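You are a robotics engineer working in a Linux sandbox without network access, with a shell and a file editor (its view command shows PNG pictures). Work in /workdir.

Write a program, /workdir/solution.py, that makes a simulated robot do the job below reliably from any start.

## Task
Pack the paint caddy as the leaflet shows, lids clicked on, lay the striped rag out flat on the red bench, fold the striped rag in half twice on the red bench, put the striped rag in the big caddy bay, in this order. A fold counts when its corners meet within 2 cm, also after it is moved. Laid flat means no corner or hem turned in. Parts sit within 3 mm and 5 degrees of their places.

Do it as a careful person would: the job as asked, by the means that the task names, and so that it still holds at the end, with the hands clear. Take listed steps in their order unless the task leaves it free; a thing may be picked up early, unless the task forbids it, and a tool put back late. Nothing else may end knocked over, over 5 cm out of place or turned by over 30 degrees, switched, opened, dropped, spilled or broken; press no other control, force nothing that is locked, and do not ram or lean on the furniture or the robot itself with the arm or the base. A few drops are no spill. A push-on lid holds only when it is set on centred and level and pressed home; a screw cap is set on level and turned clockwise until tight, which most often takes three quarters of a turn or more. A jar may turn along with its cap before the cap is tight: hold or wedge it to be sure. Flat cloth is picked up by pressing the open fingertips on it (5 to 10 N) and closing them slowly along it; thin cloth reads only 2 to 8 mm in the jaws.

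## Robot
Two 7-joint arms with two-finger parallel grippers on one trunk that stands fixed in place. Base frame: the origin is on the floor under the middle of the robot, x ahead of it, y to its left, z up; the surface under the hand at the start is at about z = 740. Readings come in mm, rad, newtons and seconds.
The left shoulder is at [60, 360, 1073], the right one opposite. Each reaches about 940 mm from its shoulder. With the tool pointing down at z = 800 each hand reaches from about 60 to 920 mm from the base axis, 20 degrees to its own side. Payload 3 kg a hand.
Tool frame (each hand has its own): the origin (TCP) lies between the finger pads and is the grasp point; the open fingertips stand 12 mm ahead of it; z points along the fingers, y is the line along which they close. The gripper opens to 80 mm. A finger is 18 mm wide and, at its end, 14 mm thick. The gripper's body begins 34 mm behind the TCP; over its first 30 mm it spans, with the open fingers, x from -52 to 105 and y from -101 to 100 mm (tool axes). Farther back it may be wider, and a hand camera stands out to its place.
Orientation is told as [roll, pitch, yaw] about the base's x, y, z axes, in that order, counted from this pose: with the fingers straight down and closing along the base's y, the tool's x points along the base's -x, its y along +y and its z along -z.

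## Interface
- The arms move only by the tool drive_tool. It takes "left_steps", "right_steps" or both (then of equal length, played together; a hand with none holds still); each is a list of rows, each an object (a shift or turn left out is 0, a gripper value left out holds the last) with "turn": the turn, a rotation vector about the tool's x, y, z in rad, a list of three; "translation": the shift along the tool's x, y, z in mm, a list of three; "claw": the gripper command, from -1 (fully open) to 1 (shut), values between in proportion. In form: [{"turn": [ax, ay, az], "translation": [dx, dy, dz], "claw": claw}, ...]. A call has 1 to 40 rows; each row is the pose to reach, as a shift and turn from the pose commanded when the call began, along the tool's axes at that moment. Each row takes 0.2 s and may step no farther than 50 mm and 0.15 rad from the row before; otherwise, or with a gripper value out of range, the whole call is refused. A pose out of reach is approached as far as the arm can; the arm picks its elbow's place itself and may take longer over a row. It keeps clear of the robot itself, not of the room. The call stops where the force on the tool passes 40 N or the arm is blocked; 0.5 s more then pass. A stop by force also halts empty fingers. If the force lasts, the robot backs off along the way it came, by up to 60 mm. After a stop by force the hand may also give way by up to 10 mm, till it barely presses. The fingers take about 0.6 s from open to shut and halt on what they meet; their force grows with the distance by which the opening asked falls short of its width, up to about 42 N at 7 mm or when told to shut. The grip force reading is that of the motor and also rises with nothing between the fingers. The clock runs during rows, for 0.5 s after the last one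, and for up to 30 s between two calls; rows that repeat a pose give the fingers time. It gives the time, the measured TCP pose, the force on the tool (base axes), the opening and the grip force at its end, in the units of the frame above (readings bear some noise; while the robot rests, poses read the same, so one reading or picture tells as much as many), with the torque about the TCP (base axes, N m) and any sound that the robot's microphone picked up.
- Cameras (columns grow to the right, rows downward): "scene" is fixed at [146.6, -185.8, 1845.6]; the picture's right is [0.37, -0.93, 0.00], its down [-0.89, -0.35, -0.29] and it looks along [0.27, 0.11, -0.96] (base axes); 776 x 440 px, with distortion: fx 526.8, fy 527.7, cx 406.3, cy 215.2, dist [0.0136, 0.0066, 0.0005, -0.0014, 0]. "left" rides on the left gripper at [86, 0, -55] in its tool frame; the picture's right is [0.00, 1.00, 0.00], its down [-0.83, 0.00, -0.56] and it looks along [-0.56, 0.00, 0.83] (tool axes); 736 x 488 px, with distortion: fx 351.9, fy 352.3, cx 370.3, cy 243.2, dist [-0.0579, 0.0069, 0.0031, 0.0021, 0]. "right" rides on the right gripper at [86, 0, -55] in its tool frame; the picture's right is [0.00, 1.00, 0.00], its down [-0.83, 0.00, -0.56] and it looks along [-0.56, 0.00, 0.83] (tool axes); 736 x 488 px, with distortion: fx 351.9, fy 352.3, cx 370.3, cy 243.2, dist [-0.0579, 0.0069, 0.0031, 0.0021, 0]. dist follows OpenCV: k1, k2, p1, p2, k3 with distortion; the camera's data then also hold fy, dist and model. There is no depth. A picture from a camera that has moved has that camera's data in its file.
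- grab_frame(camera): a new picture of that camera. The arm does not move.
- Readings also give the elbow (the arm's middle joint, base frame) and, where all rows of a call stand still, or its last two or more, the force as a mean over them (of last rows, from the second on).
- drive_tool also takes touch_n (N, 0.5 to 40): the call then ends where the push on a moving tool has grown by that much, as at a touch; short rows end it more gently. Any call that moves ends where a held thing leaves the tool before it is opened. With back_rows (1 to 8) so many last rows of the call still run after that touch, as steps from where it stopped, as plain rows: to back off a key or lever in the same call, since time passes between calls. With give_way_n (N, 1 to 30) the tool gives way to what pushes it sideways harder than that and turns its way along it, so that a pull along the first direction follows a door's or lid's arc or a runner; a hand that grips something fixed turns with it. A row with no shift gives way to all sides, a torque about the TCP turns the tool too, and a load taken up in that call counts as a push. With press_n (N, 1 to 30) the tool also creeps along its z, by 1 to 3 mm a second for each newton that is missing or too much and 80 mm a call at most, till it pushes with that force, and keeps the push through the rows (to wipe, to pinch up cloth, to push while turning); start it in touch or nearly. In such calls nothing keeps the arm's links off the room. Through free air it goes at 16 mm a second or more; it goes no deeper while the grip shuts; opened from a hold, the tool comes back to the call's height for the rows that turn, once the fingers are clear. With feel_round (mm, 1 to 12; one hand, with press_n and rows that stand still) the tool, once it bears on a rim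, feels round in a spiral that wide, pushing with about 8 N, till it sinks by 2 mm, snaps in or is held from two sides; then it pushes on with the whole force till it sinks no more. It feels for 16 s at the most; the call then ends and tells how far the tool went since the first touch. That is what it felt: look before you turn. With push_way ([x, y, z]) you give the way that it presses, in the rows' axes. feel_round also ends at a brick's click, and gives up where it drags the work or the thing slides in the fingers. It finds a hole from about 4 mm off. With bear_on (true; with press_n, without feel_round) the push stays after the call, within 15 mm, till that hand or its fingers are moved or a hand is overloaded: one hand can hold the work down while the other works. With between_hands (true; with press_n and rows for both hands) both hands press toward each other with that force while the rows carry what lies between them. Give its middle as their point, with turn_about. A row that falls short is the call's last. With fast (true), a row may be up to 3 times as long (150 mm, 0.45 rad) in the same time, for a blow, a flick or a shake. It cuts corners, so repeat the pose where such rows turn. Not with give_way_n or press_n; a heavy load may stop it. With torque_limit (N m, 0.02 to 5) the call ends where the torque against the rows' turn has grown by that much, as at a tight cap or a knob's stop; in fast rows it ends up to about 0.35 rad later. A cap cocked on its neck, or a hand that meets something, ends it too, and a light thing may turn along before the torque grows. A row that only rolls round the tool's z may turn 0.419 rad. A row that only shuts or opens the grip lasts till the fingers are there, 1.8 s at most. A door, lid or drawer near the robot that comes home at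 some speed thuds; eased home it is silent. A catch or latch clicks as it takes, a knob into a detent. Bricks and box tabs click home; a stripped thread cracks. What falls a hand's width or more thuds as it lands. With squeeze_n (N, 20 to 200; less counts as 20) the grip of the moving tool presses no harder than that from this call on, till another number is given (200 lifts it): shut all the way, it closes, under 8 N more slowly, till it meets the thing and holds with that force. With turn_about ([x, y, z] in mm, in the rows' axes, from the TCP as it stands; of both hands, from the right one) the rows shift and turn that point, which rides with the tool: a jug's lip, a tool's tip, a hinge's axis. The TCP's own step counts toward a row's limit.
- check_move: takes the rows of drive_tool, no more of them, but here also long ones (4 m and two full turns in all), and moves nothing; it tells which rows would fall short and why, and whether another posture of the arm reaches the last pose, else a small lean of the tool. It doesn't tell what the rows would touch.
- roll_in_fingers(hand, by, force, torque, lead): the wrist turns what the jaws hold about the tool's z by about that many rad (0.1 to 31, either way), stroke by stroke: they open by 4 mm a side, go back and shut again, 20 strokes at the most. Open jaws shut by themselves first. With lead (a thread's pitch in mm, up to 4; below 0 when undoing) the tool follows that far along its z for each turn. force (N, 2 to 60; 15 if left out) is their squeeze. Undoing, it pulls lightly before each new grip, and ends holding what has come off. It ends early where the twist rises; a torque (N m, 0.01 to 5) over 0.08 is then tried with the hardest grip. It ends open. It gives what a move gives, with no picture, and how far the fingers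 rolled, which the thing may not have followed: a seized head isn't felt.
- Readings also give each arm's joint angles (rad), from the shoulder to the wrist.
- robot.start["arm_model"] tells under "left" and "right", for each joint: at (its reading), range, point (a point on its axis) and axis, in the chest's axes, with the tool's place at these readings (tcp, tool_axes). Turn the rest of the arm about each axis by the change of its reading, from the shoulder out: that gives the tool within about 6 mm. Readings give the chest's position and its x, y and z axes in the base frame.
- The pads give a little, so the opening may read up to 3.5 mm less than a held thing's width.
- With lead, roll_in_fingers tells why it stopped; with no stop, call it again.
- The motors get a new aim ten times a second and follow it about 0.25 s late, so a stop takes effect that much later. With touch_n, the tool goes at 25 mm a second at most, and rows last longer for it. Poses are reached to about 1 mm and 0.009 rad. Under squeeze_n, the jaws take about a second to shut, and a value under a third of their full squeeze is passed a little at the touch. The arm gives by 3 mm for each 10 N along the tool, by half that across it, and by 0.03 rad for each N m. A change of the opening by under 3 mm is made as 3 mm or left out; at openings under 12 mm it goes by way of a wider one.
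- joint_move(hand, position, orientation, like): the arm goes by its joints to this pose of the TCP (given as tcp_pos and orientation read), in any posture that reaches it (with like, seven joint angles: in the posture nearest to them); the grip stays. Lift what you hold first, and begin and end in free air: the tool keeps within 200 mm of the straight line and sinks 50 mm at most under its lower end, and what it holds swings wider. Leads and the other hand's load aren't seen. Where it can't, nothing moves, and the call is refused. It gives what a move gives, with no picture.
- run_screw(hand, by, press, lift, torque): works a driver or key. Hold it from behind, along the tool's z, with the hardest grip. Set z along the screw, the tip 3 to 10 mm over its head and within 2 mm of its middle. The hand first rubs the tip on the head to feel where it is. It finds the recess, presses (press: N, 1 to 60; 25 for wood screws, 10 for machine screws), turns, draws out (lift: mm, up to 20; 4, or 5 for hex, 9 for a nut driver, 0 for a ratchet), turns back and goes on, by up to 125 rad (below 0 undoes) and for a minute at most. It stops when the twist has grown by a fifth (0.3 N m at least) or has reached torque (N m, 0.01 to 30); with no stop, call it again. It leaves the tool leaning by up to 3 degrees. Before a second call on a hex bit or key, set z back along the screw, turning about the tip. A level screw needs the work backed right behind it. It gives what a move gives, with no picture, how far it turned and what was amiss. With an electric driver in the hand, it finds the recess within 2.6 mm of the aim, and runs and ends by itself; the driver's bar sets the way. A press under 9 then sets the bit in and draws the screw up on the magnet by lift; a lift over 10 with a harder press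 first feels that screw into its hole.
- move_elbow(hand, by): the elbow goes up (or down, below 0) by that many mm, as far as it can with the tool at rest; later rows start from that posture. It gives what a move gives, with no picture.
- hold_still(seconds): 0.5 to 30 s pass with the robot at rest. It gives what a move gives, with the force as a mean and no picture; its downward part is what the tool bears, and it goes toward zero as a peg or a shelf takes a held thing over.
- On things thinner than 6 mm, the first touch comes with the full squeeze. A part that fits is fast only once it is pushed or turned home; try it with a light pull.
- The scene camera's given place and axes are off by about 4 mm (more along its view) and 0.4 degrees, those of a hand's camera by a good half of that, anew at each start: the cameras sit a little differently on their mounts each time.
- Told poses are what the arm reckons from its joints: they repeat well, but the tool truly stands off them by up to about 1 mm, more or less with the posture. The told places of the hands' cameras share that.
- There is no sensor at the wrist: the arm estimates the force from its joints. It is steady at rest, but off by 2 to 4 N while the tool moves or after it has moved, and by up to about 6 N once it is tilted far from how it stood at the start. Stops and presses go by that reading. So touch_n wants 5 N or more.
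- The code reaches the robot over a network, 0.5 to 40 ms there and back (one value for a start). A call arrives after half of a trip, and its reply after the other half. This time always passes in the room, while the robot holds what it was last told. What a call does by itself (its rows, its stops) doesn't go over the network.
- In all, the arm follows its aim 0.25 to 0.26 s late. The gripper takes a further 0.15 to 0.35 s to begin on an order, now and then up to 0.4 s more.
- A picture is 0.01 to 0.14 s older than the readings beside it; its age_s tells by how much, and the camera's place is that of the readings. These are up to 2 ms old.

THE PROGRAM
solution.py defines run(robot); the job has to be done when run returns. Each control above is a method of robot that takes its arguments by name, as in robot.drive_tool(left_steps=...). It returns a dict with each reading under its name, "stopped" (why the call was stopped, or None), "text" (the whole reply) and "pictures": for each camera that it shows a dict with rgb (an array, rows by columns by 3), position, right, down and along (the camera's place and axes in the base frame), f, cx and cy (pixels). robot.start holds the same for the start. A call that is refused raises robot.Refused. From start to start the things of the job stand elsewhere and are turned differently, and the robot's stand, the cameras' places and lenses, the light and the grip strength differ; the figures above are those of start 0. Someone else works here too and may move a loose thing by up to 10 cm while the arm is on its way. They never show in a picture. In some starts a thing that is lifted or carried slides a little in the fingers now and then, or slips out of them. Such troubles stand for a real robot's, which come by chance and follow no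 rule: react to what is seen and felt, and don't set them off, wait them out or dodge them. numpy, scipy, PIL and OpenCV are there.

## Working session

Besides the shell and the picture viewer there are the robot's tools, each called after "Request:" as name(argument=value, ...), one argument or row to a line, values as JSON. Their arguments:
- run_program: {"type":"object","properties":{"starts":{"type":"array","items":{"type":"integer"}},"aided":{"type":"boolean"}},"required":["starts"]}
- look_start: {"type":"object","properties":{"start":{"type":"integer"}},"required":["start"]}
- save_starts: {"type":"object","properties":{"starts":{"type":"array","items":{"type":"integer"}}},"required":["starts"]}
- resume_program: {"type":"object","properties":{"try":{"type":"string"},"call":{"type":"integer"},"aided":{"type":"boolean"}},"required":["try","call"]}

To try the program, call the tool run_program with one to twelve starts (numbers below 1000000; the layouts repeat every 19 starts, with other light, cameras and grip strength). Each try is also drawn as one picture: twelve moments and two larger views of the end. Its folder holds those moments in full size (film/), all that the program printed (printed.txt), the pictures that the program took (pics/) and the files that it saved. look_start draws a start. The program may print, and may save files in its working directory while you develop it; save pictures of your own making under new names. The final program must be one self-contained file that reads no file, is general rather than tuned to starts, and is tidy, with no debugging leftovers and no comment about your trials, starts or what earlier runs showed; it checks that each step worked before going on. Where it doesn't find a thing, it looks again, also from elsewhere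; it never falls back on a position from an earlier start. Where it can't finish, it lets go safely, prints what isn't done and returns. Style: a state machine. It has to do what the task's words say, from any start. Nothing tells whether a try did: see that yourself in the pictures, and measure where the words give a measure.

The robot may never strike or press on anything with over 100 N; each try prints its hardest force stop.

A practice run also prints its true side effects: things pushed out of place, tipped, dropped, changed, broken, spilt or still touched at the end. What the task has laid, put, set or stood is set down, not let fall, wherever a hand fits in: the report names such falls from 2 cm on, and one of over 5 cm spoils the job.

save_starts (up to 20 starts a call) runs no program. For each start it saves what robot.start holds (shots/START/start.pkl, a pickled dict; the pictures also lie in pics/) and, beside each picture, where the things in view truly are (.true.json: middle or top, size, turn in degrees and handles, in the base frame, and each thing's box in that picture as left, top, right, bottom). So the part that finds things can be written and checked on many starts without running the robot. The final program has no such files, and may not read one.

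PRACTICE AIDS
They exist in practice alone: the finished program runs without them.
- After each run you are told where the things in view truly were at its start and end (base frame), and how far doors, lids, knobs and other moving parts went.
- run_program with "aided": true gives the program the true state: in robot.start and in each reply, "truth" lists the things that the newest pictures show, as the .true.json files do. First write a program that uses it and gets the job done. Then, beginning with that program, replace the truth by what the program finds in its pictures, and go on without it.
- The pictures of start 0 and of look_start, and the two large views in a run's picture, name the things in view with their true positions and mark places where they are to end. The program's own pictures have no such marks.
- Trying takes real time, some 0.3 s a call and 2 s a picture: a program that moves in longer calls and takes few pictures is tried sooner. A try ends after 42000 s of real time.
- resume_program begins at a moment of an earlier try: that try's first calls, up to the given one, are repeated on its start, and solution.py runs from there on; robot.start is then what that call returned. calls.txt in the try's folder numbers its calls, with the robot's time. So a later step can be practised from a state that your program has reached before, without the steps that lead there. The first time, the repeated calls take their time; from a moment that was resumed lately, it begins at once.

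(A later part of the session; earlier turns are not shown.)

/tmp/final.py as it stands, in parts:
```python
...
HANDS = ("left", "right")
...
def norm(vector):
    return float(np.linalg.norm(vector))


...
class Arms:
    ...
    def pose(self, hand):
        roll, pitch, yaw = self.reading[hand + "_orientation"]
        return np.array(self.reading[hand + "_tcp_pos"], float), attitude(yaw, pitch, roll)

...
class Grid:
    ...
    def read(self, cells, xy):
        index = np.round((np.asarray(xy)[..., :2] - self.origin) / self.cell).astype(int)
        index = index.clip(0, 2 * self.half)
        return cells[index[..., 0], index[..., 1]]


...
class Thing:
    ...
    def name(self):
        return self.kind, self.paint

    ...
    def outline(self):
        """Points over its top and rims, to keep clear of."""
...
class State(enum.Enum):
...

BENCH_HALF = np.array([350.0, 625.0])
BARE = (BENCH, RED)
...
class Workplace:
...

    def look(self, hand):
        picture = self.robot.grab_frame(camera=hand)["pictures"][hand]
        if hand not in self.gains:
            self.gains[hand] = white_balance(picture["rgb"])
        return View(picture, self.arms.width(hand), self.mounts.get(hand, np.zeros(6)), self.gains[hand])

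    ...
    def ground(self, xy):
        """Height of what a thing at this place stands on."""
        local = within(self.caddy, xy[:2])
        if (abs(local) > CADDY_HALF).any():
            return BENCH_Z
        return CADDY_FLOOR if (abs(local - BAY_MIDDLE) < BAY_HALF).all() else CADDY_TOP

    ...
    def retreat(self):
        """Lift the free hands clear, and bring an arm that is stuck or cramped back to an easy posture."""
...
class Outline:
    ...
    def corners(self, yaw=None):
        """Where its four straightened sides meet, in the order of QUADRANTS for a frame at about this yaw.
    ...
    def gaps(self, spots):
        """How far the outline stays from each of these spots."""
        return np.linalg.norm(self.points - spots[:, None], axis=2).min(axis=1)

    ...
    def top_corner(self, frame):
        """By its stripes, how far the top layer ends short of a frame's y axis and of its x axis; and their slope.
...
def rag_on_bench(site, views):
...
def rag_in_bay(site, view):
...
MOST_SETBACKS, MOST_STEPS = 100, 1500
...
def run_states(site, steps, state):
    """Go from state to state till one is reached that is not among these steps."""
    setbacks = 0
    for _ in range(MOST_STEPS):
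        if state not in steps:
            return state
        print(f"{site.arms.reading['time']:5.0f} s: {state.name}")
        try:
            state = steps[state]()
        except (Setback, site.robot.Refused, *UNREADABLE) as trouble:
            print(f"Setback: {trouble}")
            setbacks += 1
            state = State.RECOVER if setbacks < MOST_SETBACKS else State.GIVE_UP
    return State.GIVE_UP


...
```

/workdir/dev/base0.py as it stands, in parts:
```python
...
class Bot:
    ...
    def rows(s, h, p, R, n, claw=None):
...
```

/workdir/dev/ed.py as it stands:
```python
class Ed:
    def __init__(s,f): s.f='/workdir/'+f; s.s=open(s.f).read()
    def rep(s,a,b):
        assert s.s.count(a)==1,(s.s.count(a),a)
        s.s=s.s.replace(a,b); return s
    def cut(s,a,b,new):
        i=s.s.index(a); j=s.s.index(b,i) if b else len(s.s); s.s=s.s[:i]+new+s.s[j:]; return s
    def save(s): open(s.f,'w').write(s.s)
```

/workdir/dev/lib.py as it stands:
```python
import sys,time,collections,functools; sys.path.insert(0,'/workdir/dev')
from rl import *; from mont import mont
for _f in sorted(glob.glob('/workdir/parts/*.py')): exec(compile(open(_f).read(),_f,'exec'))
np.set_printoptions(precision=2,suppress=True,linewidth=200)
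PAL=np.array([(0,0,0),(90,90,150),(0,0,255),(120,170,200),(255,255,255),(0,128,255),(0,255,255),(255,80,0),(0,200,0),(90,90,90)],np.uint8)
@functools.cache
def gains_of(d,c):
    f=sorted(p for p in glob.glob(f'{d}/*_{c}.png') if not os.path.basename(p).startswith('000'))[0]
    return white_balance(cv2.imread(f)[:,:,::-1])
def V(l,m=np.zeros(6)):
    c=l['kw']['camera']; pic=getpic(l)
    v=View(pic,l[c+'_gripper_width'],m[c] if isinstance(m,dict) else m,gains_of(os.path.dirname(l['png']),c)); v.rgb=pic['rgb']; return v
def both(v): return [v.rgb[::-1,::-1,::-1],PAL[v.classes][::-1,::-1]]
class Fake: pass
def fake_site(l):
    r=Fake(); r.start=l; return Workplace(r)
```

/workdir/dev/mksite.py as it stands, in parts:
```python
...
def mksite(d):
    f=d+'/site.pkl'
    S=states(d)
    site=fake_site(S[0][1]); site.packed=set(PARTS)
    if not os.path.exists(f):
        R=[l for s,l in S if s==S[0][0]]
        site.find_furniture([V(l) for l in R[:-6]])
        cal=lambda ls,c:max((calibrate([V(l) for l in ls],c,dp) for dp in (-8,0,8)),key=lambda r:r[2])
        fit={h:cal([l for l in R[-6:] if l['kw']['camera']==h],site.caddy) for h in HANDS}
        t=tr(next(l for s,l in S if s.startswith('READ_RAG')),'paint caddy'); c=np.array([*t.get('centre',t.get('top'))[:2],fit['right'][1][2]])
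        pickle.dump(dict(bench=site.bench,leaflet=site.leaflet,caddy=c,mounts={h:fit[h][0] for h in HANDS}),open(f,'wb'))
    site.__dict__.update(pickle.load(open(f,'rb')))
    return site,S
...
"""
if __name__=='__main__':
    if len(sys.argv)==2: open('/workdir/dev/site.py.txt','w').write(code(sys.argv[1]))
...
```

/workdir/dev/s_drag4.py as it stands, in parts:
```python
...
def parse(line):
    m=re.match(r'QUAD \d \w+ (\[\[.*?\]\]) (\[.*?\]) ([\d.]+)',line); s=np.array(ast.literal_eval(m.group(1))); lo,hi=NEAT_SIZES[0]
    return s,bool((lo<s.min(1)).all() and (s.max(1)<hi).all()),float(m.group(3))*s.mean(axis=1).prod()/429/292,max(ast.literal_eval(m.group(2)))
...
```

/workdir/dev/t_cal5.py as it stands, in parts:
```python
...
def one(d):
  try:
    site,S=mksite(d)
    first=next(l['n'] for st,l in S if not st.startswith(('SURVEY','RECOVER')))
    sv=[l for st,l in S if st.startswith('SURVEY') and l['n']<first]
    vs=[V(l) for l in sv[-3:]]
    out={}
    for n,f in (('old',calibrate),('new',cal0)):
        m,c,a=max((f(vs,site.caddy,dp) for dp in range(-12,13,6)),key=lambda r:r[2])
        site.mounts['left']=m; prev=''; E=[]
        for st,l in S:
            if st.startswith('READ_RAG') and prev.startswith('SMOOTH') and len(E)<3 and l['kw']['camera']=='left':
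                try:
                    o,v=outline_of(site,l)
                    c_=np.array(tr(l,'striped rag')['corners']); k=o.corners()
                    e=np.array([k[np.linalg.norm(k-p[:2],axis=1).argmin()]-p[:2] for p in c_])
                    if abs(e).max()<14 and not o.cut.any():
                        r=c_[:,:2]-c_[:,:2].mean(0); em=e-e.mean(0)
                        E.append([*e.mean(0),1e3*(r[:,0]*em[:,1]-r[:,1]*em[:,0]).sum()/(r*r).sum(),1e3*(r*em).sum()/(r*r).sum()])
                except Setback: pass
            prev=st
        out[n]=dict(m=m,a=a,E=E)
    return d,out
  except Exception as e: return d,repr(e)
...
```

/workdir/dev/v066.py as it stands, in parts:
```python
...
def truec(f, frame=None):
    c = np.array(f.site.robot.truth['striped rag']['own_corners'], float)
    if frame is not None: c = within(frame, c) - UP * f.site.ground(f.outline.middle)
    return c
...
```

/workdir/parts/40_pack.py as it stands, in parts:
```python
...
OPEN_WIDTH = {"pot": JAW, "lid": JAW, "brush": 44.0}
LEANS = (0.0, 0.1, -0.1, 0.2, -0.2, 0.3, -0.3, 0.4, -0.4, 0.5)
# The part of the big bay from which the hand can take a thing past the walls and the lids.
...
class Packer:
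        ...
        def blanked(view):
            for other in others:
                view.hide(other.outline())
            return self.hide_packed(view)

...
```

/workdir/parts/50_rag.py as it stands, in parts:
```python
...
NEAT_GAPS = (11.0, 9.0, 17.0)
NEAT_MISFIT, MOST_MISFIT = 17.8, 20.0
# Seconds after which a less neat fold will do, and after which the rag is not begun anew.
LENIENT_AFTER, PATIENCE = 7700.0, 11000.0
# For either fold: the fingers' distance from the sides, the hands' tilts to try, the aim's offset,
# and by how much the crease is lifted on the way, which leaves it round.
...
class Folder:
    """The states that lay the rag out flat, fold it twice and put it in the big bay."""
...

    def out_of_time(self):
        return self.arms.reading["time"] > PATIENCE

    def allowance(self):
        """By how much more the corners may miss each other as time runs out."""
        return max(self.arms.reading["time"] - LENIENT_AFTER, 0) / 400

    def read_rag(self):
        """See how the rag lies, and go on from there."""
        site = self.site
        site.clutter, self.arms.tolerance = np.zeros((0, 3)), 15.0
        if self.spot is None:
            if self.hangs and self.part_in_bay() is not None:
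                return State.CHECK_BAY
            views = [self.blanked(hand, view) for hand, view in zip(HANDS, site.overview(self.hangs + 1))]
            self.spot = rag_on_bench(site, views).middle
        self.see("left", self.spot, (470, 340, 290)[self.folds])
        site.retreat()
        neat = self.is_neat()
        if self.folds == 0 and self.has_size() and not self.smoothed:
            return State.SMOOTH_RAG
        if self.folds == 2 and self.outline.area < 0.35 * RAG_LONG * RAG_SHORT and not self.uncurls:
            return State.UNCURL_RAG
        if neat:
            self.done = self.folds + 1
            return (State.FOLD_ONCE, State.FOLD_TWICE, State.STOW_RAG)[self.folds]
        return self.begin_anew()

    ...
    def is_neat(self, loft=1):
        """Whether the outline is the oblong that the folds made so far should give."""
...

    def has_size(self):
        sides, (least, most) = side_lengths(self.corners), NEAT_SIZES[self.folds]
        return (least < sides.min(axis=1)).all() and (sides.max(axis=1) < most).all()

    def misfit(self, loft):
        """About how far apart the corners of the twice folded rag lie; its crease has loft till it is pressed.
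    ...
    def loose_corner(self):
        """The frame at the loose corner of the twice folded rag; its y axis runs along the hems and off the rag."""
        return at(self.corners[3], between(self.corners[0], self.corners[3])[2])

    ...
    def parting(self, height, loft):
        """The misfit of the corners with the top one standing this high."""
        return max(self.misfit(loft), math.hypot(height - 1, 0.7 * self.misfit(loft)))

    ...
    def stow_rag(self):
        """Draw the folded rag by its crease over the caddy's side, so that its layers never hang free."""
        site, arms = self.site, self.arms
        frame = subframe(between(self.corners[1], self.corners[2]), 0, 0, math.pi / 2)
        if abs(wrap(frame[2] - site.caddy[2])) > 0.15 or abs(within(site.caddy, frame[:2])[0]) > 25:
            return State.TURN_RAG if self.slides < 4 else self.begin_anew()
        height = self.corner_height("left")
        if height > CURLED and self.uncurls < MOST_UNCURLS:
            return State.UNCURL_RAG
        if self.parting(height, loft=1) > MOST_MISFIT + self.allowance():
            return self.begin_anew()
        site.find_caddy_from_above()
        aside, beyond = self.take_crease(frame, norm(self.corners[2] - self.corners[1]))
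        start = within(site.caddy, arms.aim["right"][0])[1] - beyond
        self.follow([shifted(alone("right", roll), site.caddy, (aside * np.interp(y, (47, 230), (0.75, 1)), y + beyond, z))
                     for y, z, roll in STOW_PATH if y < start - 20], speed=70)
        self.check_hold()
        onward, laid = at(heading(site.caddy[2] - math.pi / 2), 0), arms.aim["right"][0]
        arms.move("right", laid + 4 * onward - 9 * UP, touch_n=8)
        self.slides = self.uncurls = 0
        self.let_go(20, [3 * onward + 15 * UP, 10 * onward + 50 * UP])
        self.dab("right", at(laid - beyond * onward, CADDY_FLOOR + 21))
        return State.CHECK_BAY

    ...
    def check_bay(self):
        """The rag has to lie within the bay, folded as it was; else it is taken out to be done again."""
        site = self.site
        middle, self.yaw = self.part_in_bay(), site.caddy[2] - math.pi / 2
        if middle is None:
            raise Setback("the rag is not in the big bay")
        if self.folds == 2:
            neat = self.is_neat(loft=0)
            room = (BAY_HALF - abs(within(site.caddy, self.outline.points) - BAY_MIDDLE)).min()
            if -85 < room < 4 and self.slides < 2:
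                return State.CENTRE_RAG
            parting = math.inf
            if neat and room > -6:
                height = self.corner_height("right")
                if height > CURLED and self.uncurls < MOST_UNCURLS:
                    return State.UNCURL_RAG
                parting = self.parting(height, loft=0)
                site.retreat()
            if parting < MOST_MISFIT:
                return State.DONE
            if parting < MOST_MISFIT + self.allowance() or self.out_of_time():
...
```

```bash
cd /workdir/dev; cat > t_mend.py <<'E'
from mksite import *
from multiprocessing import Pool
def one(d):
    try: site,S=mksite(d)
    except Exception: return []
    G=[]
    for s,l in S:
        if not G or G[-1][0]!=s: G.append((s,[]))
        G[-1][1].append(l)
    out=[]
    for i,(s,ls) in enumerate(G):
        tag=None
        if s.startswith('READ_RAG') and i>1 and G[i-2][0].startswith('FOLD_TWICE') and G[i-1][0].startswith('READ_RAG'): tag='bench'
        if s.startswith('CHECK_BAY') and not (i+1<len(G) and G[i+1][0].startswith('CHECK_BAY')): tag='bay'
        if not tag: continue
        l=ls[0]; f=Folder(site); site.arms.reading=l; f.folds=2
        try:
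            t=tr(l,'striped rag'); c=np.array(t['own_corners'],float)
            v=V(l,site.mounts)
            f.outline=rag_on_bench(site,[f.blanked('left',v)]) if tag=='bench' else rag_in_bay(site,v)
            yaws=[0.0,0.3] if tag=='bench' else [site.caddy[2]-math.pi/2]
            f.yaw=yaws[0]; neat=f.is_neat(int(tag=='bench'))
            z=c[:,2].max()-site.ground(f.outline.middle)
            out.append((d[-12:],l['n'],tag,bool(neat),bool(f.has_size()),round(float(f.misfit(int(tag=='bench'))),1),round(float(z)),round(float(np.linalg.norm((c[:,None]-c)[...,:2],axis=2).max())),round(float(np.linalg.norm(c[:,None]-c,axis=2).max())),f.outline.gaps(f.corners).round().astype(int).tolist(),np.round(f.outline.top_corner(f.loose_corner()),2).tolist()))
        except Exception as e: out.append((d[-12:],l['n'],tag,False,False,99,0,0,0,repr(e)[:40]))
    return out
if __name__=='__main__':
    with Pool(2) as p: R=[r for x in p.map(one,sorted(glob.glob('/workdir/data/0[456][129]_start*'))) for r in x]
    for tag in ('bench','bay'):
        Q=[r for r in R if r[2]==tag]; print(tag,len(Q),'neat',sum(r[3] for r in Q))
        for r in sorted(Q,key=lambda r:r[5]):
            if not r[3] and r[5]<45: print(*r)
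E
OMP_NUM_THREADS=1 OPENBLAS_NUM_THREADS=1 timeout 500 python3 t_mend.py 2>&1 | cut -c1-170
```

```text
bench 0 neat 0
bay 62 neat 26
062_start214 994 bay False True 18.1 18 17 18 [1, 4, 4, 2] [18.88, 0.68, 0.05]
042_start165 924 bay False True 18.3 17 21 23 [2, 5, 2, 2] [18.86, 3.8, 0.0]
062_start211 724 bay False True 18.3 6 20 20 [2, 7, 3, 7] [16.14, 1.94, 0.05]
041_start143 819 bay False True 18.6 16 14 17 [7, 1, 4, 1] [6.47, 3.42, 0.02]
042_start168 453 bay False True 19.3 14 18 22 [3, 4, 3, 4] [18.71, 1.49, 0.02]
062_start211 442 bay False True 19.6 4 23 23 [6, 6, 2, 7] [15.06, 2.87, 0.05]
041_start139 576 bay False True 20.5 11 9 13 [7, 0, 2, 6] [6.33, 3.38, 0.02]
042_start169 1346 bay False True 21.5 17 31 32 [5, 1, 3, 4] [15.59, 4.32, 0.03]
041_start141 495 bay False True 22.1 7 21 21 [1, 2, 1, 6] [20.84, 3.25, 0.03]
041_start148 857 bay False True 22.2 20 26 31 [1, 1, 2, 8] [15.36, 5.94, 0.04]
059_start189 661 bay False True 22.2 9 21 22 [4, 6, 1, 3] [21.29, 5.58, 0.02]
059_start178 1111 bay False True 22.5 17 20 24 [2, 4, 2, 3] [18.54, 2.54, 0.07]
059_start185 734 bay False True 22.8 12 23 23 [1, 3, 3, 8] [21.42, 4.51, 0.04]
059_start178 511 bay False True 23.7 6 18 18 [2, 1, 2, 9] [18.04, 6.26, 0.03]
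042_start155 1048 bay False True 24.6 26 24 30 [11, 1, 4, 2] [17.38, 5.15, -0.03]
062_start216 542 bay False True 25.2 14 19 20 [6, 2, 2, 2] [22.23, 4.25, 0.02]
041_start146 487 bay False True 28.1 18 26 27 [7, 3, 3, 7] [20.32, 5.15, 0.05]
059_start171 1088 bay False True 28.7 21 30 34 [7, 5, 1, 6] [14.56, 25.32, -0.02]
041_start135 985 bay False True 30.2 12 26 27 [6, 1, 4, 7] [21.29, 8.64, 0.04]
041_start140 543 bay False True 30.2 7 28 28 [7, 1, 3, 4] [20.41, 5.12, 0.04]
042_start157 1369 bay False True 31.3 14 20 23 [5, 2, 2, 10] [19.67, 17.85, -0.01]
059_start171 709 bay False True 32.8 17 39 39 [11, 6, 4, 3] [32.65, 1.29, 0.0]
041_start146 714 bay False True 33.8 18 27 27 [0, 1, 3, 10] [21.43, 6.9, 0.12]
059_start171 452 bay False True 35.4 20 37 42 [1, 3, 1, 9] [32.77, 9.49, 0.03]
041_start133 966 bay False True 36.9 16 34 34 [1, 0, 5, 13] [23.94, 5.66, 0.09]
042_start155 1334 bay False True 37.8 17 28 29 [7, 3, 6, 9] [28.6, 8.63, 0.09]
042_start158 953 bay False True 39.8 8 28 28 [4, 2, 2, 2] [14.95, 15.54, -0.08]
041_start137 663 bay False True 40.1 9 21 21 [2, 1, 3, 4] [19.78, 3.93, -0.1]
041_start151 848 bay False True 40.3 17 30 33 [1, 1, 2, 21] [23.14, 10.48, 0.1]
041_start139 1248 bay False False 40.4 9 29 29 [15, 2, 2, 22] [26.04, 6.01, 0.06]
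042_start157 446 bay False False 42.2 7 31 32 [5, 3, 1, 7] [15.83, 21.34, -0.07]
059_start183 1009 bay False False 42.7 18 24 25 [4, 1, 2, 9] [28.68, 6.34, 0.14]
041_start140 1177 bay False False 44.5 6 40 40 [12, 2, 4, 20] [27.32, 4.36, 0.08]
```

```bash
cd /workdir; cat > /tmp/p67e.py <<'E'
import sys; sys.path.insert(0,'/workdir/dev')
from ed import Ed
e=Ed('parts/50_rag.py')
e.rep('NEAT_MISFIT, MOST_MISFIT = 17.8, 20.0','NEAT_MISFIT, MOST_MISFIT, MENDABLE_MISFIT = 17.8, 20.0, 28.0')
e.rep('''        if neat:
            self.done = self.folds + 1
            return''','''        if neat or self.is_mendable(loft=1):
            self.done = self.folds + neat
            return''')
e.rep('''    def has_size(self):''','''    def is_mendable(self, loft):
        """Whether the rag is folded twice, with nothing amiss that a curled top corner could not account for."""
        return self.folds == 2 and self.has_size() and self.misfit(loft) < MENDABLE_MISFIT

    def has_size(self):''')
e.rep('''        """The misfit of the corners with the top one standing this high."""
        return max(self.misfit(loft), math.hypot(height - 1, 0.7 * self.misfit(loft)))''','''        """The misfit of the corners with the top one standing this high; endless if the outline is not neat."""
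        misfit = self.misfit(loft)
        return max(misfit, math.hypot(height - 1, 0.7 * misfit)) if self.is_neat(loft) else math.inf''')
e.rep('''        if self.parting(height, loft=1) > MOST_MISFIT + self.allowance():
            return''','''        if self.parting(height, loft=1) > MOST_MISFIT + self.allowance():
            site.retreat()
            return''')
e.rep('''            neat = self.is_neat(loft=0)
            room''','''            self.corners = self.outline.corners(self.yaw)
            room''')
e.rep('if -85 < room < 4 and self.slides < 2:','if -85 < room < 4 and self.slides < 3:')
e.rep('if neat and room > -6:','if self.is_mendable(loft=0) and room > -6:')
e.rep('''        neat = self.is_neat()
''','''        neat = bool(self.is_neat())
''')
e.save()
E
python3 /tmp/p67e.py; sed -n '/def read_rag/,/def part_in_bay/p;/def stow_rag/,/def recover/p' parts/50_rag.py; awk 'length>125' parts/*.py
```

```text
    def read_rag(self):
        """See how the rag lies, and go on from there."""
        site = self.site
        site.clutter, self.arms.tolerance = np.zeros((0, 3)), 15.0
        if self.spot is None:
            if self.hangs and self.part_in_bay() is not None:
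                return State.CHECK_BAY
            views = [self.blanked(hand, view) for hand, view in zip(HANDS, site.overview(self.hangs + 1))]
            self.spot = rag_on_bench(site, views).middle
        self.see("left", self.spot, (470, 340, 290)[self.folds])
        site.retreat()
        neat = bool(self.is_neat())
        if self.folds == 0 and self.has_size() and not self.smoothed:
            return State.SMOOTH_RAG
        if self.folds == 2 and self.outline.area < 0.35 * RAG_LONG * RAG_SHORT and not self.uncurls:
            return State.UNCURL_RAG
        if neat or self.is_mendable(loft=1):
            self.done = self.folds + neat
            return (State.FOLD_ONCE, State.FOLD_TWICE, State.STOW_RAG)[self.folds]
        return self.begin_anew()

    def begin_anew(self):
        """Spread the rag by a long edge if one lies open; else hang it, if it is folded near a loose corner."""
        if self.out_of_time():
            return State.GIVE_UP
        self.tips = sorted(self.outline.tips(), key=lambda tip: norm(tip - self.corners[3]))[:1] if self.folds else []
        self.short_hangs, self.done, self.folds = 2 * (self.folds == 2), 0, 0
        return State.SPREAD_RAG if self.spreads < 4 and self.take_edge() else State.HANG_RAG

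    def is_neat(self, loft=1):
        """Whether the outline is the oblong that the folds made so far should give."""
        outline = self.outline
        corners = self.corners = outline.corners(self.yaw if self.folds else None)
        return (self.has_size() and outline.gaps(corners).max() < NEAT_GAPS[self.folds]
                and outline.area > 0.97 * side_lengths(corners).mean(axis=1).prod()
                and (self.folds > 0 or outline.bluntness(corners).max() < 24)
                and (self.folds < 2 or self.misfit(loft) < NEAT_MISFIT + self.allowance()))

    def is_mendable(self, loft):
        """Whether the rag is folded twice, with nothing amiss that a curled top corner could not account for."""
        return self.folds == 2 and self.has_size() and self.misfit(loft) < MENDABLE_MISFIT

    def has_size(self):
        sides, (least, most) = side_lengths(self.corners), NEAT_SIZES[self.folds]
        return (least < sides.min(axis=1)).all() and (sides.max(axis=1) < most).all()

    def misfit(self, loft):
        """About how far apart the corners of the twice folded rag lie; its crease has loft till it is pressed.

        The stripes tell where the top layer ends; a layer that ends short makes the other half of its sheet stand out.
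        """
        corners = self.corners
        (_, length), (crease, width) = side_lengths(corners) - loft * np.array([(4, 4), (6, 1)])
        short, aside, slope = self.outline.top_corner(self.loose_corner())
        along = max(short - 1 - 2 * loft, 8 * (1 - short), 1.5 * abs(length - 146))
        across = max(aside, 1.5 * abs(width - 215), 2 * abs(crease - 217.5), 1.3 * self.outline.gaps(corners)[3])
        return math.hypot(along, across) + max(250 * (-slope - 0.02), 100 * (slope - 0.05), 0)

    def loose_corner(self):
        """The frame at the loose corner of the twice folded rag; its y axis runs along the hems and off the rag."""
        return at(self.corners[3], between(self.corners[0], self.corners[3])[2])

    def corner_height(self, hand):
        """How high the loose corner stands: in a low view along the hems, it hides what lies beyond it."""
        frame, ground = self.loose_corner(), self.site.ground(self.outline.middle)
        aside = np.clip(self.outline.top_corner(frame)[1] + 4, 6, 15)
        view = self.site.look_at(hand, at(placed(frame, (10, -90)), ground), 165, attitude(frame[2] + math.pi / 2, -0.25))
        upright = placed(frame, [[(x, -aside, ground + z) for x in range(-10, 40)] for z in np.arange(0, 40, 0.5)])
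        warmth = tint(view.colours_at(upright), 2)
        blobs, _ = ndimage.label(ndimage.binary_opening(warmth < 0.65 * np.median(warmth[-12:]), np.ones((2, 2))))
        return 0.5 * np.isin(blobs, blobs[0][blobs[0] > 0]).any(axis=1).sum()

    def parting(self, height, loft):
        """The misfit of the corners with the top one standing this high; endless if the outline is not neat."""
        misfit = self.misfit(loft)
        return max(misfit, math.hypot(height - 1, 0.7 * misfit)) if self.is_neat(loft) else math.inf

    def part_in_bay(self):
    def stow_rag(self):
        """Draw the folded rag by its crease over the caddy's side, so that its layers never hang free."""
        site, arms = self.site, self.arms
        frame = subframe(between(self.corners[1], self.corners[2]), 0, 0, math.pi / 2)
        if abs(wrap(frame[2] - site.caddy[2])) > 0.15 or abs(within(site.caddy, frame[:2])[0]) > 25:
            return State.TURN_RAG if self.slides < 4 else self.begin_anew()
        height = self.corner_height("left")
        if height > CURLED and self.uncurls < MOST_UNCURLS:
            return State.UNCURL_RAG
        if self.parting(height, loft=1) > MOST_MISFIT + self.allowance():
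            site.retreat()
            return self.begin_anew()
        site.find_caddy_from_above()
        aside, beyond = self.take_crease(frame, norm(self.corners[2] - self.corners[1]))
        start = within(site.caddy, arms.aim["right"][0])[1] - beyond
        self.follow([shifted(alone("right", roll), site.caddy, (aside * np.interp(y, (47, 230), (0.75, 1)), y + beyond, z))
                     for y, z, roll in STOW_PATH if y < start - 20], speed=70)
        self.check_hold()
        onward, laid = at(heading(site.caddy[2] - math.pi / 2), 0), arms.aim["right"][0]
        arms.move("right", laid + 4 * onward - 9 * UP, touch_n=8)
        self.slides = self.uncurls = 0
        self.let_go(20, [3 * onward + 15 * UP, 10 * onward + 50 * UP])
        self.dab("right", at(laid - beyond * onward, CADDY_FLOOR + 21))
        return State.CHECK_BAY

    def centre_rag(self):
        """Slide the folded rag off the bay's walls."""
        caddy, corners = self.site.caddy, self.corners
        start = between(corners[1:3].mean(axis=0), corners[[0, 3]].mean(axis=0))
        self.slide("right", CADDY_FLOOR, subframe(start, 0, 8), subframe(caddy, BAY_MIDDLE[0], BAY_MIDDLE[1] + 8))
        return State.CHECK_BAY

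    def check_bay(self):
        """The rag has to lie within the bay, folded as it was; else it is taken out to be done again."""
        site = self.site
        middle, self.yaw = self.part_in_bay(), site.caddy[2] - math.pi / 2
        if middle is None:
            raise Setback("the rag is not in the big bay")
        if self.folds == 2:
            self.corners = self.outline.corners(self.yaw)
            room = (BAY_HALF - abs(within(site.caddy, self.outline.points) - BAY_MIDDLE)).min()
            if -85 < room < 4 and self.slides < 3:
                return State.CENTRE_RAG
            parting = math.inf
            if self.is_mendable(loft=0) and room > -6:
                height = self.corner_height("right")
                if height > CURLED and self.uncurls < MOST_UNCURLS:
                    return State.UNCURL_RAG
                parting = self.parting(height, loft=0)
                site.retreat()
            if parting < MOST_MISFIT:
                return State.DONE
            if parting < MOST_MISFIT + self.allowance() or self.out_of_time():
                self.done = 2
                return State.GIVE_UP
        self.done = self.folds = 0
        spot = BAY_MIDDLE + np.clip(within(site.caddy, middle) - BAY_MIDDLE, (-90, 0), (90, 40))
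        poses = shifted(alone("right"), site.caddy, at(spot, CADDY_FLOOR + 22))
        self.approach(poses, 60)
        self.pinch(poses, 60)
        self.arms.move("right", self.arms.aim["right"][0] + 300 * UP, speed=120)
        self.set_aside()
        return State.READ_RAG

    def recover(self):
            return {"pot": State.SEAT_POT, "lid": State.FIT_LID, "brush": State.LAY_BRUSH}[kind] if direct else State.SET_DOWN
        merit = np.minimum(room, 140 if kind == "brush" else 77) + 0.4 * np.minimum(in_sight, 40) - 0.05 * abs(spans["right"] - 450)
```

```bash
cd /workdir; cat > /tmp/p67f.py <<'E'
import sys; sys.path.insert(0,'/workdir/dev')
from ed import Ed
e=Ed('parts/50_rag.py')
e.rep('''# Seconds after which a less neat fold will do, and after which the rag is not begun anew.
LENIENT_AFTER, PATIENCE = 7700.0, 11000.0
''','')
e.rep('''    def out_of_time(self):
        return self.arms.reading["time"] > PATIENCE

''','')
e.s=e.s.replace('self.out_of_time()','self.site.out_of_time()')
e.rep('self.allowance() or self.site.out_of_time()','self.allowance() or site.out_of_time()')
e.save()
e=Ed('parts/30_cell.py')
e.rep('''BENCH_HALF = np''','''# Seconds after which a less neat fold will do, and after which nothing is begun anew.
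LENIENT_AFTER, PATIENCE = 7700.0, 11000.0
BENCH_HALF = np''')
e.rep('''    def look(self, hand):''','''    def out_of_time(self):
        return self.arms.reading["time"] > PATIENCE

    def look(self, hand):''')
e.save()
e=Ed('parts/90_main.py')
e.rep('State.RECOVER if setbacks < MOST_SETBACKS else State.GIVE_UP','State.GIVE_UP if setbacks >= MOST_SETBACKS or site.out_of_time() else State.RECOVER')
e.save()
e=Ed('parts/40_pack.py')
e.rep('''            return {"pot": State.SEAT_POT, "lid": State.FIT_LID, "brush": State.LAY_BRUSH}[kind] if direct else State.SET_DOWN''','''            return PLACING[kind] if direct else State.SET_DOWN''')
e.rep('''LEANS = (''','''PLACING = {"pot": State.SEAT_POT, "lid": State.FIT_LID, "brush": State.LAY_BRUSH}
LEANS = (''')
e.rep('''        merit = np.minimum(room, 140 if kind == "brush" else 77) + 0.4 * np.minimum(in_sight, 40) - 0.05 * abs(spans["right"] - 450)''','''        merit = np.minimum(room, 140 if kind == "brush" else 77) + 0.4 * np.minimum(in_sight, 40)
        merit -= 0.05 * abs(spans["right"] - 450)''')
e.save()
E
python3 /tmp/p67f.py; cat parts/*.py > /tmp/final.py; python3 - <<'E'
import ast,builtins,symtable,re
src=open('/tmp/final.py').read(); tree=ast.parse(src)
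ns={}; exec(compile(src,'final','exec'),ns)
def walk(t):
    for s in t.get_symbols():
        if s.is_global() and s.is_referenced() and s.get_name() not in ns and not hasattr(builtins,s.get_name()): print('UNDEFINED',t.get_name(),s.get_name())
    for c in t.get_children(): walk(c)
walk(symtable.symtable(src,'f','exec'))
for n in ns:
    if not n.startswith('__') and len(re.findall(r'\b'+n+r'\b',src))<2: print('unused',n)
for c in [n for n in tree.body if isinstance(n,ast.ClassDef)]:
    have={f.name for f in c.body if isinstance(f,ast.FunctionDef)}|{a.attr for a in ast.walk(c) if isinstance(a,ast.Attribute) and isinstance(a.ctx,ast.Store)}
    for a in ast.walk(c):
        if isinstance(a,ast.Attribute) and isinstance(a.value,ast.Name) and a.value.id=='self' and a.attr not in have: print('no attr',c.name,a.attr)
    for f in c.body:
        if isinstance(f,ast.FunctionDef) and not f.name.startswith('__') and len(re.findall(r'\b'+f.name+r'\b',src))<2: print('unused method',f.name)
W=[c for c in tree.body if isinstance(c,ast.ClassDef) and c.name=='Workplace'][0]
have={f.name for f in W.body if isinstance(f,ast.FunctionDef)}|{a.attr for a in ast.walk(W) if isinstance(a,ast.Attribute) and isinstance(a.ctx,ast.Store)}
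print({m for m in re.findall(r'\bsite\.(\w+)',src) if m not in have})
E
cd dev; cat > t_flow.py <<'E'
from mksite import *
for d in sorted(glob.glob('/workdir/data/066_start2*')):
    try: site,S=mksite(d)
    except Exception: continue
    for tag in ('STOW_RAG','CHECK_BAY'):
        idx=[i for i,(s,l) in enumerate(S) if s.startswith(tag)]
        if not idx: continue
        i=idx[0]; j=i if tag=='CHECK_BAY' else max(k for k in range(i) if S[k][0].startswith('READ_RAG') and S[k][1]['kw']['camera']=='left')
        pics=[l for s,l in S[j:j+4]]; f=Folder(site); site.arms.reading=pics[0]; site.arms.aim={h:site.arms.pose(h) for h in HANDS}
        def play(rows,**o):
            for h,r in rows.items(): site.arms.aim[h]=r[-1][:2]
        def look(h):
            l=pics.pop(0) if len(pics)>1 else pics[0]; site.arms.reading=l; return V(l,site.mounts)
        site.arms.play=play; site.look=look; site.arms.unwind=lambda *a:None; site.robot.Refused=KeyError; site.busy=[]
        f.folds,f.yaw,f.uncurls,f.hangs=2,site.caddy[2]-math.pi/2,1,1
        try:
            if tag=='STOW_RAG':
                f.spot=np.array(tr(pics[0],'striped rag')['centre'][:2]); r=[f.read_rag()]
                if r[0] is State.STOW_RAG: r.append(f.stow_rag())
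            else: r=[f.check_bay()]
        except Setback as e: r=[e]
        print(d[-3:],tag,r,f.done)
E
python3 t_flow.py 2>&1 | cut -c1-170
```

```text
UNDEFINED top hand
UNDEFINED top x
UNDEFINED top y
UNDEFINED top z
UNDEFINED top side
UNDEFINED top paint
UNDEFINED top gap
UNDEFINED top xy
UNDEFINED top kind
UNDEFINED top share
set()
257 STOW_RAG [<State.STOW_RAG: 22>, <State.HANG_RAG: 13>] 0
257 CHECK_BAY [<State.CENTRE_RAG: 23>] 0
258 STOW_RAG [Setback('the caddy is not to be seen')] 3
258 CHECK_BAY [<State.CENTRE_RAG: 23>] 0
261 STOW_RAG [<State.STOW_RAG: 22>, <State.HANG_RAG: 13>] 0
261 CHECK_BAY [<State.UNCURL_RAG: 20>] 0
263 STOW_RAG [Setback('the rag is not in the right hand')] 3
263 CHECK_BAY [<State.CENTRE_RAG: 23>] 0
264 STOW_RAG [<State.STOW_RAG: 22>, <State.UNCURL_RAG: 20>] 2
264 CHECK_BAY [<State.CENTRE_RAG: 23>] 0
267 STOW_RAG [<State.STOW_RAG: 22>, <State.UNCURL_RAG: 20>] 3
267 CHECK_BAY [<State.CENTRE_RAG: 23>] 0
268 STOW_RAG [<State.STOW_RAG: 22>, <State.UNCURL_RAG: 20>] 2
268 CHECK_BAY [<State.CENTRE_RAG: 23>] 0
269 STOW_RAG [Setback('the rag is not in the right hand')] 3
269 CHECK_BAY [<State.DONE: 27>] 0
270 STOW_RAG [<State.STOW_RAG: 22>, <State.UNCURL_RAG: 20>] 3
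270 CHECK_BAY [<State.UNCURL_RAG: 20>] 0
271 STOW_RAG [<State.STOW_RAG: 22>, <State.UNCURL_RAG: 20>] 3
271 CHECK_BAY [<State.UNCURL_RAG: 20>] 0
```

```bash
cd /workdir; cat parts/*.py > dev/solution_final.py.txt; sed 's/^LENIENT_AFTER, PATIENCE = 7700.0, 11000.0/LENIENT_AFTER, PATIENCE = 7700.0, 4900.0/' dev/solution_final.py.txt > solution.py; diff solution.py dev/solution_final.py.txt; wc -l solution.py
```

```text
811c811
< LENIENT_AFTER, PATIENCE = 7700.0, 4900.0
---
> LENIENT_AFTER, PATIENCE = 7700.0, 11000.0
2691 solution.py
```

Request:
run_program(
  starts=[283,284,285,286,287,288,289,290,291,292,293,294],
)

```text
start 283: the program ran to its end; ended at 1894 s after 986 calls; force stops 0; side effects: none; picture: runs/067_start283/film.png
truly, at the start (base frame, mm): green sample pot middle [748.0, 242.0, 771.0], turned 158.0 degrees; blue sample pot middle [475.0, 402.0, 771.0], turned 145.0 degrees; yellow sample pot middle [527.0, 277.0, 771.0], turned 54.0 degrees; orange sample pot middle [660.0, 217.0, 771.0], turned 18.0 degrees; sash brush middle [602.0, -63.0, 748.0], turned -91.0 degrees; green pot lid middle [400.0, 292.0, 747.0], turned -88.0 degrees; blue pot lid middle [457.0, 79.0, 747.0], turned 71.0 degrees; yellow pot lid middle [644.0, 405.0, 747.0], turned 23.0 degrees; orange pot lid middle [478.0, 188.0, 747.0], turned 1.0 degrees; striped rag middle [679.0, 84.0, 759.0], its own corners [[565.0, 84.0, 741.0], [657.0, 146.0, 743.0], [843.0, 123.0, 741.0], [709.0, -20.0, 741.0]], 26% lying open; red bench top [720.0, -25.0, 740.0], turned -90.0 degrees; big caddy bay top [565.0, -231.0, 746.0], turned -90.0 degrees; leaflet middle [867.0, -251.0, 873.0], turned -87.0 degrees; paint caddy middle [565.0, -300.0,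 758.0], turned -90.0 degrees
truly, at the end (base frame, mm): blue sample pot middle [532.0, -375.0, 777.0], turned 145.0 degrees; yellow sample pot middle [600.0, -375.0, 777.0], turned 56.0 degrees; orange sample pot middle [668.0, -376.0, 777.0], turned 17.0 degrees; sash brush middle [565.0, -437.0, 768.0], turned -90.0 degrees; green pot lid middle [463.0, -376.0, 806.0], turned -87.0 degrees; blue pot lid middle [532.0, -375.0, 806.0], turned 71.0 degrees; yellow pot lid middle [600.0, -375.0, 806.0], turned 26.0 degrees; orange pot lid middle [668.0, -376.0, 806.0], turned 1.0 degrees; striped rag middle [564.0, -241.0, 750.0], its own corners [[667.0, -174.0, 755.0], [664.0, -174.0, 747.0], [663.0, -174.0, 749.0], [661.0, -170.0, 751.0]], 26% lying open; red bench top [720.0, -25.0, 740.0], turned -90.0 degrees; big caddy bay top [565.0, -232.0, 746.0], turned -90.0 degrees; paint caddy middle [565.0, -301.0, 758.0], turned -90.0 degrees; leaflet middle [867.0, -251.0, 873.0], turned -87.0 degrees
E
   27 s: PICK
   40 s: SET_DOWN
   48 s: PICK
   56 s: SEAT_POT
   65 s: CHOOSE
   65 s: PICK
   73 s: SET_DOWN
   82 s: PICK
   89 s: SEAT_POT
   98 s: CHOOSE
   98 s: PICK
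  105 s: SET_DOWN
  113 s: PICK
  121 s: SEAT_POT
  130 s: CHOOSE
  130 s: PICK
  138 s: SET_DOWN
  147 s: PICK
  155 s: SEAT_POT
  164 s: CHOOSE
  164 s: PICK
  170 s: FIT_LID
  181 s: CHOOSE
  181 s: PICK
  188 s: FIT_LID
  199 s: CHOOSE
  199 s: PICK
  206 s: SET_DOWN
  215 s: PICK
  223 s: FIT_LID
  230 s: CHOOSE
  230 s: PICK
  237 s: SET_DOWN
  247 s: PICK
  254 s: FIT_LID
Setback: there is no pot under the yellow lid
  275 s: RECOVER
  276 s: SET_DOWN
  284 s: PICK
  289 s: FIT_LID
  299 s: CHOOSE
  299 s: PICK
  305 s: LAY_BRUSH
  313 s: TRIM_BRUSH
  322 s: CHOOSE
  322 s: CHECK_CADDY
  324 s: READ_RAG
  330 s: HANG_RAG
Setback: the move was stopped (stopped in row 9 (left hand): the held thing left the tool; the commanded pose is now the measured one)
  340 s: RECOVER
  347 s: READ_RAG
  356 s: HANG_RAG
  387 s: HANG_RAG
  415 s: SPAN_RAG
  446 s: READ_RAG
  460 s: SPREAD_RAG
  500 s: READ_RAG
  504 s: SMOOTH_RAG
  532 s: READ_RAG
  534 s: FOLD_ONCE
  579 s: READ_RAG
  588 s: FOLD_TWICE
  627 s: READ_RAG
  631 s: UNCURL_RAG
  649 s: READ_RAG
  651 s: STOW_RAG
  651 s: TURN_RAG
  662 s: READ_RAG
  665 s: STOW_RAG
  668 s: HANG_RAG
  697 s: SPAN_RAG
  722 s: READ_RAG
  739 s: SPREAD_RAG
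  777 s: READ_RAG
  797 s: SPREAD_RAG
  839 s: READ_RAG
  854 s: SPREAD_RAG
  891 s: READ_RAG
  895 s: SMOOTH_RAG
  924 s: READ_RAG
  926 s: FOLD_ONCE
  971 s: READ_RAG
  980 s: FOLD_TWICE
 1020 s: READ_RAG
 1023 s: UNCURL_RAG
 1040 s: READ_RAG
 1042 s: STOW_RAG
 1042 s: TURN_RAG
 1053 s: READ_RAG
 1057 s: STOW_RAG
 1101 s: CHECK_BAY
 1103 s: CENTRE_RAG
 1112 s: CHECK_BAY
 1140 s: READ_RAG
 1150 s: HANG_RAG
 1193 s: HANG_RAG
 1222 s: SPAN_RAG
 1257 s: READ_RAG
 1273 s: SPREAD_RAG
 1308 s: READ_RAG
 1324 s: SPREAD_RAG
 1365 s: READ_RAG
 1369 s: SMOOTH_RAG
 1397 s: READ_RAG
 1400 s: FOLD_ONCE
 1444 s: READ_RAG
 1452 s: FOLD_TWICE
 1494 s: READ_RAG
 1502 s: UNCURL_RAG
 1520 s: READ_RAG
 1527 s: HANG_RAG
 1564 s: HANG_RAG
 1598 s: SPAN_RAG
 1633 s: READ_RAG
 1649 s: SPREAD_RAG
 1688 s: READ_RAG
 1692 s: SMOOTH_RAG
 1720 s: READ_RAG
 1722 s: FOLD_ONCE
 1768 s: READ_RAG
 1778 s: FOLD_TWICE
 1819 s: READ_RAG
 1823 s: UNCURL_RAG
 1840 s: READ_RAG
 1842 s: STOW_RAG
 1842 s: TURN_RAG
 1853 s: READ_RAG
 1856 s: STOW_RAG
 1888 s: CHECK_BAY
Done: the caddy is packed, and the rag lies folded in its big bay.

start 284: the program ran to its end; ended at 741 s after 437 calls; force stops 0; side effects: none; picture: runs/067_start284/film.png
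truly, at the start (base frame, mm): green sample pot middle [717.0, 268.0, 771.0], turned -178.0 degrees; blue sample pot middle [455.0, 239.0, 771.0], turned -104.0 degrees; yellow sample pot middle [545.0, 361.0, 771.0], turned 13.0 degrees; orange sample pot middle [616.0, 250.0, 771.0], turned 42.0 degrees; sash brush middle [475.0, -72.0, 748.0], turned 98.0 degrees; green pot lid middle [362.0, 312.0, 747.0], turned -120.0 degrees; blue pot lid middle [414.0, 14.0, 747.0], turned -178.0 degrees; yellow pot lid middle [354.0, 456.0, 747.0], turned 116.0 degrees; orange pot lid middle [359.0, 151.0, 747.0], turned 138.0 degrees; striped rag middle [632.0, 85.0, 763.0], its own corners [[515.0, 104.0, 741.0], [597.0, 143.0, 741.0], [760.0, 134.0, 741.0], [642.0, 3.0, 741.0]], 21% lying open; red bench top [620.0, -25.0, 740.0], turned -90.0 degrees; big caddy bay top [465.0, -231.0, 746.0], turned -90.0 degrees; leaflet middle [808.0, -256.0, 873.0], turned -97.0 degrees; paint caddy middle [465.0, -300.0, 758.0], turned -90.0 degrees
truly, at the end (base frame, mm): blue sample pot middle [430.0, -373.0, 777.0], turned -102.0 degrees; yellow sample pot middle [498.0, -375.0, 777.0], turned 11.0 degrees; orange sample pot middle [567.0, -375.0, 777.0], turned 42.0 degrees; sash brush middle [467.0, -438.0, 768.0], turned -91.0 degrees; green pot lid middle [363.0, -374.0, 806.0], turned -121.0 degrees; blue pot lid middle [430.0, -373.0, 806.0], turned -177.0 degrees; yellow pot lid middle [498.0, -375.0, 806.0], turned 116.0 degrees; orange pot lid middle [567.0, -375.0, 806.0], turned 138.0 degrees; striped rag middle [465.0, -235.0, 750.0], its own corners [[570.0, -176.0, 748.0], [561.0, -179.0, 748.0], [563.0, -181.0, 747.0], [576.0, -176.0, 750.0]], 26% lying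 open; red bench top [620.0, -25.0, 740.0], turned -90.0 degrees; big caddy bay top [465.0, -231.0, 746.0], turned -90.0 degrees; paint caddy middle [465.0, -300.0, 758.0], turned -90.0 degrees; leaflet middle [808.0, -256.0, 873.0], turned -97.0 degrees
    0 s: SURVEY
   29 s: CHOOSE
   29 s: PICK
   38 s: SET_DOWN
   47 s: PICK
   56 s: SEAT_POT
   65 s: CHOOSE
   65 s: PICK
   73 s: SEAT_POT
   83 s: CHOOSE
   83 s: PICK
   91 s: SET_DOWN
  100 s: PICK
  108 s: SEAT_POT
  117 s: CHOOSE
  117 s: PICK
  123 s: SET_DOWN
  131 s: PICK
  139 s: SEAT_POT
  149 s: CHOOSE
  149 s: PICK
  155 s: SET_DOWN
  163 s: PICK
  170 s: FIT_LID
  179 s: CHOOSE
  179 s: PICK
  185 s: FIT_LID
  194 s: CHOOSE
  194 s: PICK
  201 s: FIT_LID
  215 s: CHOOSE
  215 s: PICK
  221 s: SET_DOWN
  230 s: PICK
  237 s: FIT_LID
  246 s: CHOOSE
  246 s: PICK
  256 s: LAY_BRUSH
  267 s: TRIM_BRUSH
  276 s: CHOOSE
  276 s: CHECK_CADDY
Setback: not seen in place: orange lid
  277 s: RECOVER
  277 s: SURVEY
  284 s: CHOOSE
  284 s: CHECK_CADDY
  289 s: READ_RAG
  295 s: HANG_RAG
Setback: the rag is not in the left hand
  310 s: RECOVER
  314 s: READ_RAG
  324 s: HANG_RAG
  359 s: HANG_RAG
  393 s: SPAN_RAG
  423 s: READ_RAG
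  439 s: SPREAD_RAG
  478 s: READ_RAG
  482 s: SMOOTH_RAG
  511 s: READ_RAG
  514 s: FOLD_ONCE
  562 s: READ_RAG
  571 s: FOLD_TWICE
  620 s: READ_RAG
  624 s: UNCURL_RAG
  641 s: READ_RAG
  646 s: STOW_RAG
  646 s: TURN_RAG
  658 s: READ_RAG
  661 s: STOW_RAG
  693 s: CHECK_BAY
  697 s: UNCURL_RAG
  714 s: CHECK_BAY
  718 s: UNCURL_RAG
  735 s: CHECK_BAY
Done: the caddy is packed, and the rag lies folded in its big bay.

start 285: the program ran to its end; ended at 874 s after 584 calls; force stops 2, the hardest at 40 N; side effects: none; picture: runs/067_start285/film.png
truly, at the start (base frame, mm): green sample pot middle [530.0, 365.0, 771.0], turned 177.0 degrees; blue sample pot middle [410.0, 213.0, 771.0], turned 136.0 degrees; yellow sample pot middle [537.0, 227.0, 771.0], turned -88.0 degrees; orange sample pot middle [442.0, 364.0, 771.0], turned -26.0 degrees; sash brush middle [500.0, -127.0, 748.0], turned 77.0 degrees; green pot lid middle [286.0, 137.0, 747.0], turned -69.0 degrees; blue pot lid middle [383.0, -31.0, 747.0], turned -178.0 degrees; yellow pot lid middle [326.0, 266.0, 747.0], turned -95.0 degrees; orange pot lid middle [244.0, -14.0, 747.0], turned 51.0 degrees; striped rag middle [531.0, 46.0, 756.0], its own corners [[411.0, 56.0, 741.0], [493.0, 109.0, 742.0], [686.0, 87.0, 741.0], [578.0, -31.0, 777.0]], 23% lying open; red bench top [570.0, -75.0, 740.0], turned -90.0 degrees; big caddy bay top [415.0, -281.0, 746.0], turned -90.0 degrees; leaflet middle [774.0, -325.0, 873.0], turned -88.0 degrees; paint caddy middle [415.0, -350.0, 758.0], turned -90.0 degrees
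truly, at the end (base frame, mm): green sample pot middle [314.0, -424.0, 777.0], turned 50.0 degrees; blue sample pot middle [380.0, -423.0, 777.0], turned 135.0 degrees; yellow sample pot middle [449.0, -423.0, 777.0], turned -88.0 degrees; orange sample pot middle [516.0, -424.0, 777.0], turned -33.0 degrees; sash brush middle [417.0, -488.0, 768.0], turned -90.0 degrees; green pot lid middle [314.0, -424.0, 806.0], turned -70.0 degrees; blue pot lid middle [380.0, -423.0, 806.0], turned 125.0 degrees; yellow pot lid middle [449.0, -423.0, 806.0], turned -118.0 degrees; orange pot lid middle [516.0, -424.0, 806.0], turned 44.0 degrees; striped rag middle [414.0, -279.0, 750.0], its own corners [[517.0, -209.0, 748.0], [498.0, -211.0, 748.0], [510.0, -212.0, 747.0], [525.0, -211.0, 748.0]], 27% lying open; red bench top [570.0, -75.0, 740.0], turned -90.0 degrees; big caddy bay top [415.0, -280.0, 746.0], turned -90.0 degrees; paint caddy middle [415.0, -349.0, 758.0], turned -90.0 degrees; leaflet middle [774.0, -325.0, 873.0], turned -88.0 degrees
    0 s: SURVEY
   30 s: CHOOSE
   30 s: PICK
   40 s: SET_DOWN
   51 s: PICK
   60 s: SEAT_POT
   70 s: CHOOSE
   70 s: PICK
   78 s: SEAT_POT
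   88 s: CHOOSE
   88 s: PICK
   96 s: SEAT_POT
  106 s: CHOOSE
  106 s: PICK
  112 s: SET_DOWN
  120 s: PICK
  129 s: SEAT_POT
  138 s: CHOOSE
  138 s: PICK
  145 s: FIT_LID
  178 s: CHOOSE
  178 s: PICK
  185 s: FIT_LID
  193 s: CHOOSE
  193 s: PICK
  199 s: FIT_LID
Setback: the blue lid does not click on
  232 s: RECOVER
  233 s: SET_DOWN
  242 s: PICK
  247 s: FIT_LID
Setback: the blue lid does not click on
  279 s: RECOVER
  280 s: SET_DOWN
  289 s: PICK
  294 s: FIT_LID
Setback: the blue lid does not click on
  352 s: RECOVER
  353 s: SET_DOWN
  362 s: PICK
  368 s: FIT_LID
  381 s: CHOOSE
  381 s: PICK
  388 s: SET_DOWN
  396 s: PICK
  404 s: FIT_LID
  416 s: CHOOSE
  416 s: PICK
  426 s: LAY_BRUSH
  436 s: TRIM_BRUSH
  437 s: CHOOSE
  437 s: CHECK_CADDY
  439 s: READ_RAG
  448 s: HANG_RAG
  478 s: SPAN_RAG
  507 s: READ_RAG
  524 s: SPREAD_RAG
  565 s: READ_RAG
  569 s: SMOOTH_RAG
  597 s: READ_RAG
  610 s: SPREAD_RAG
  647 s: READ_RAG
  650 s: SMOOTH_RAG
  678 s: READ_RAG
  681 s: FOLD_ONCE
  725 s: READ_RAG
  734 s: FOLD_TWICE
  774 s: READ_RAG
  778 s: UNCURL_RAG
  795 s: READ_RAG
  797 s: STOW_RAG
  797 s: TURN_RAG
  808 s: READ_RAG
  811 s: STOW_RAG
  857 s: CHECK_BAY
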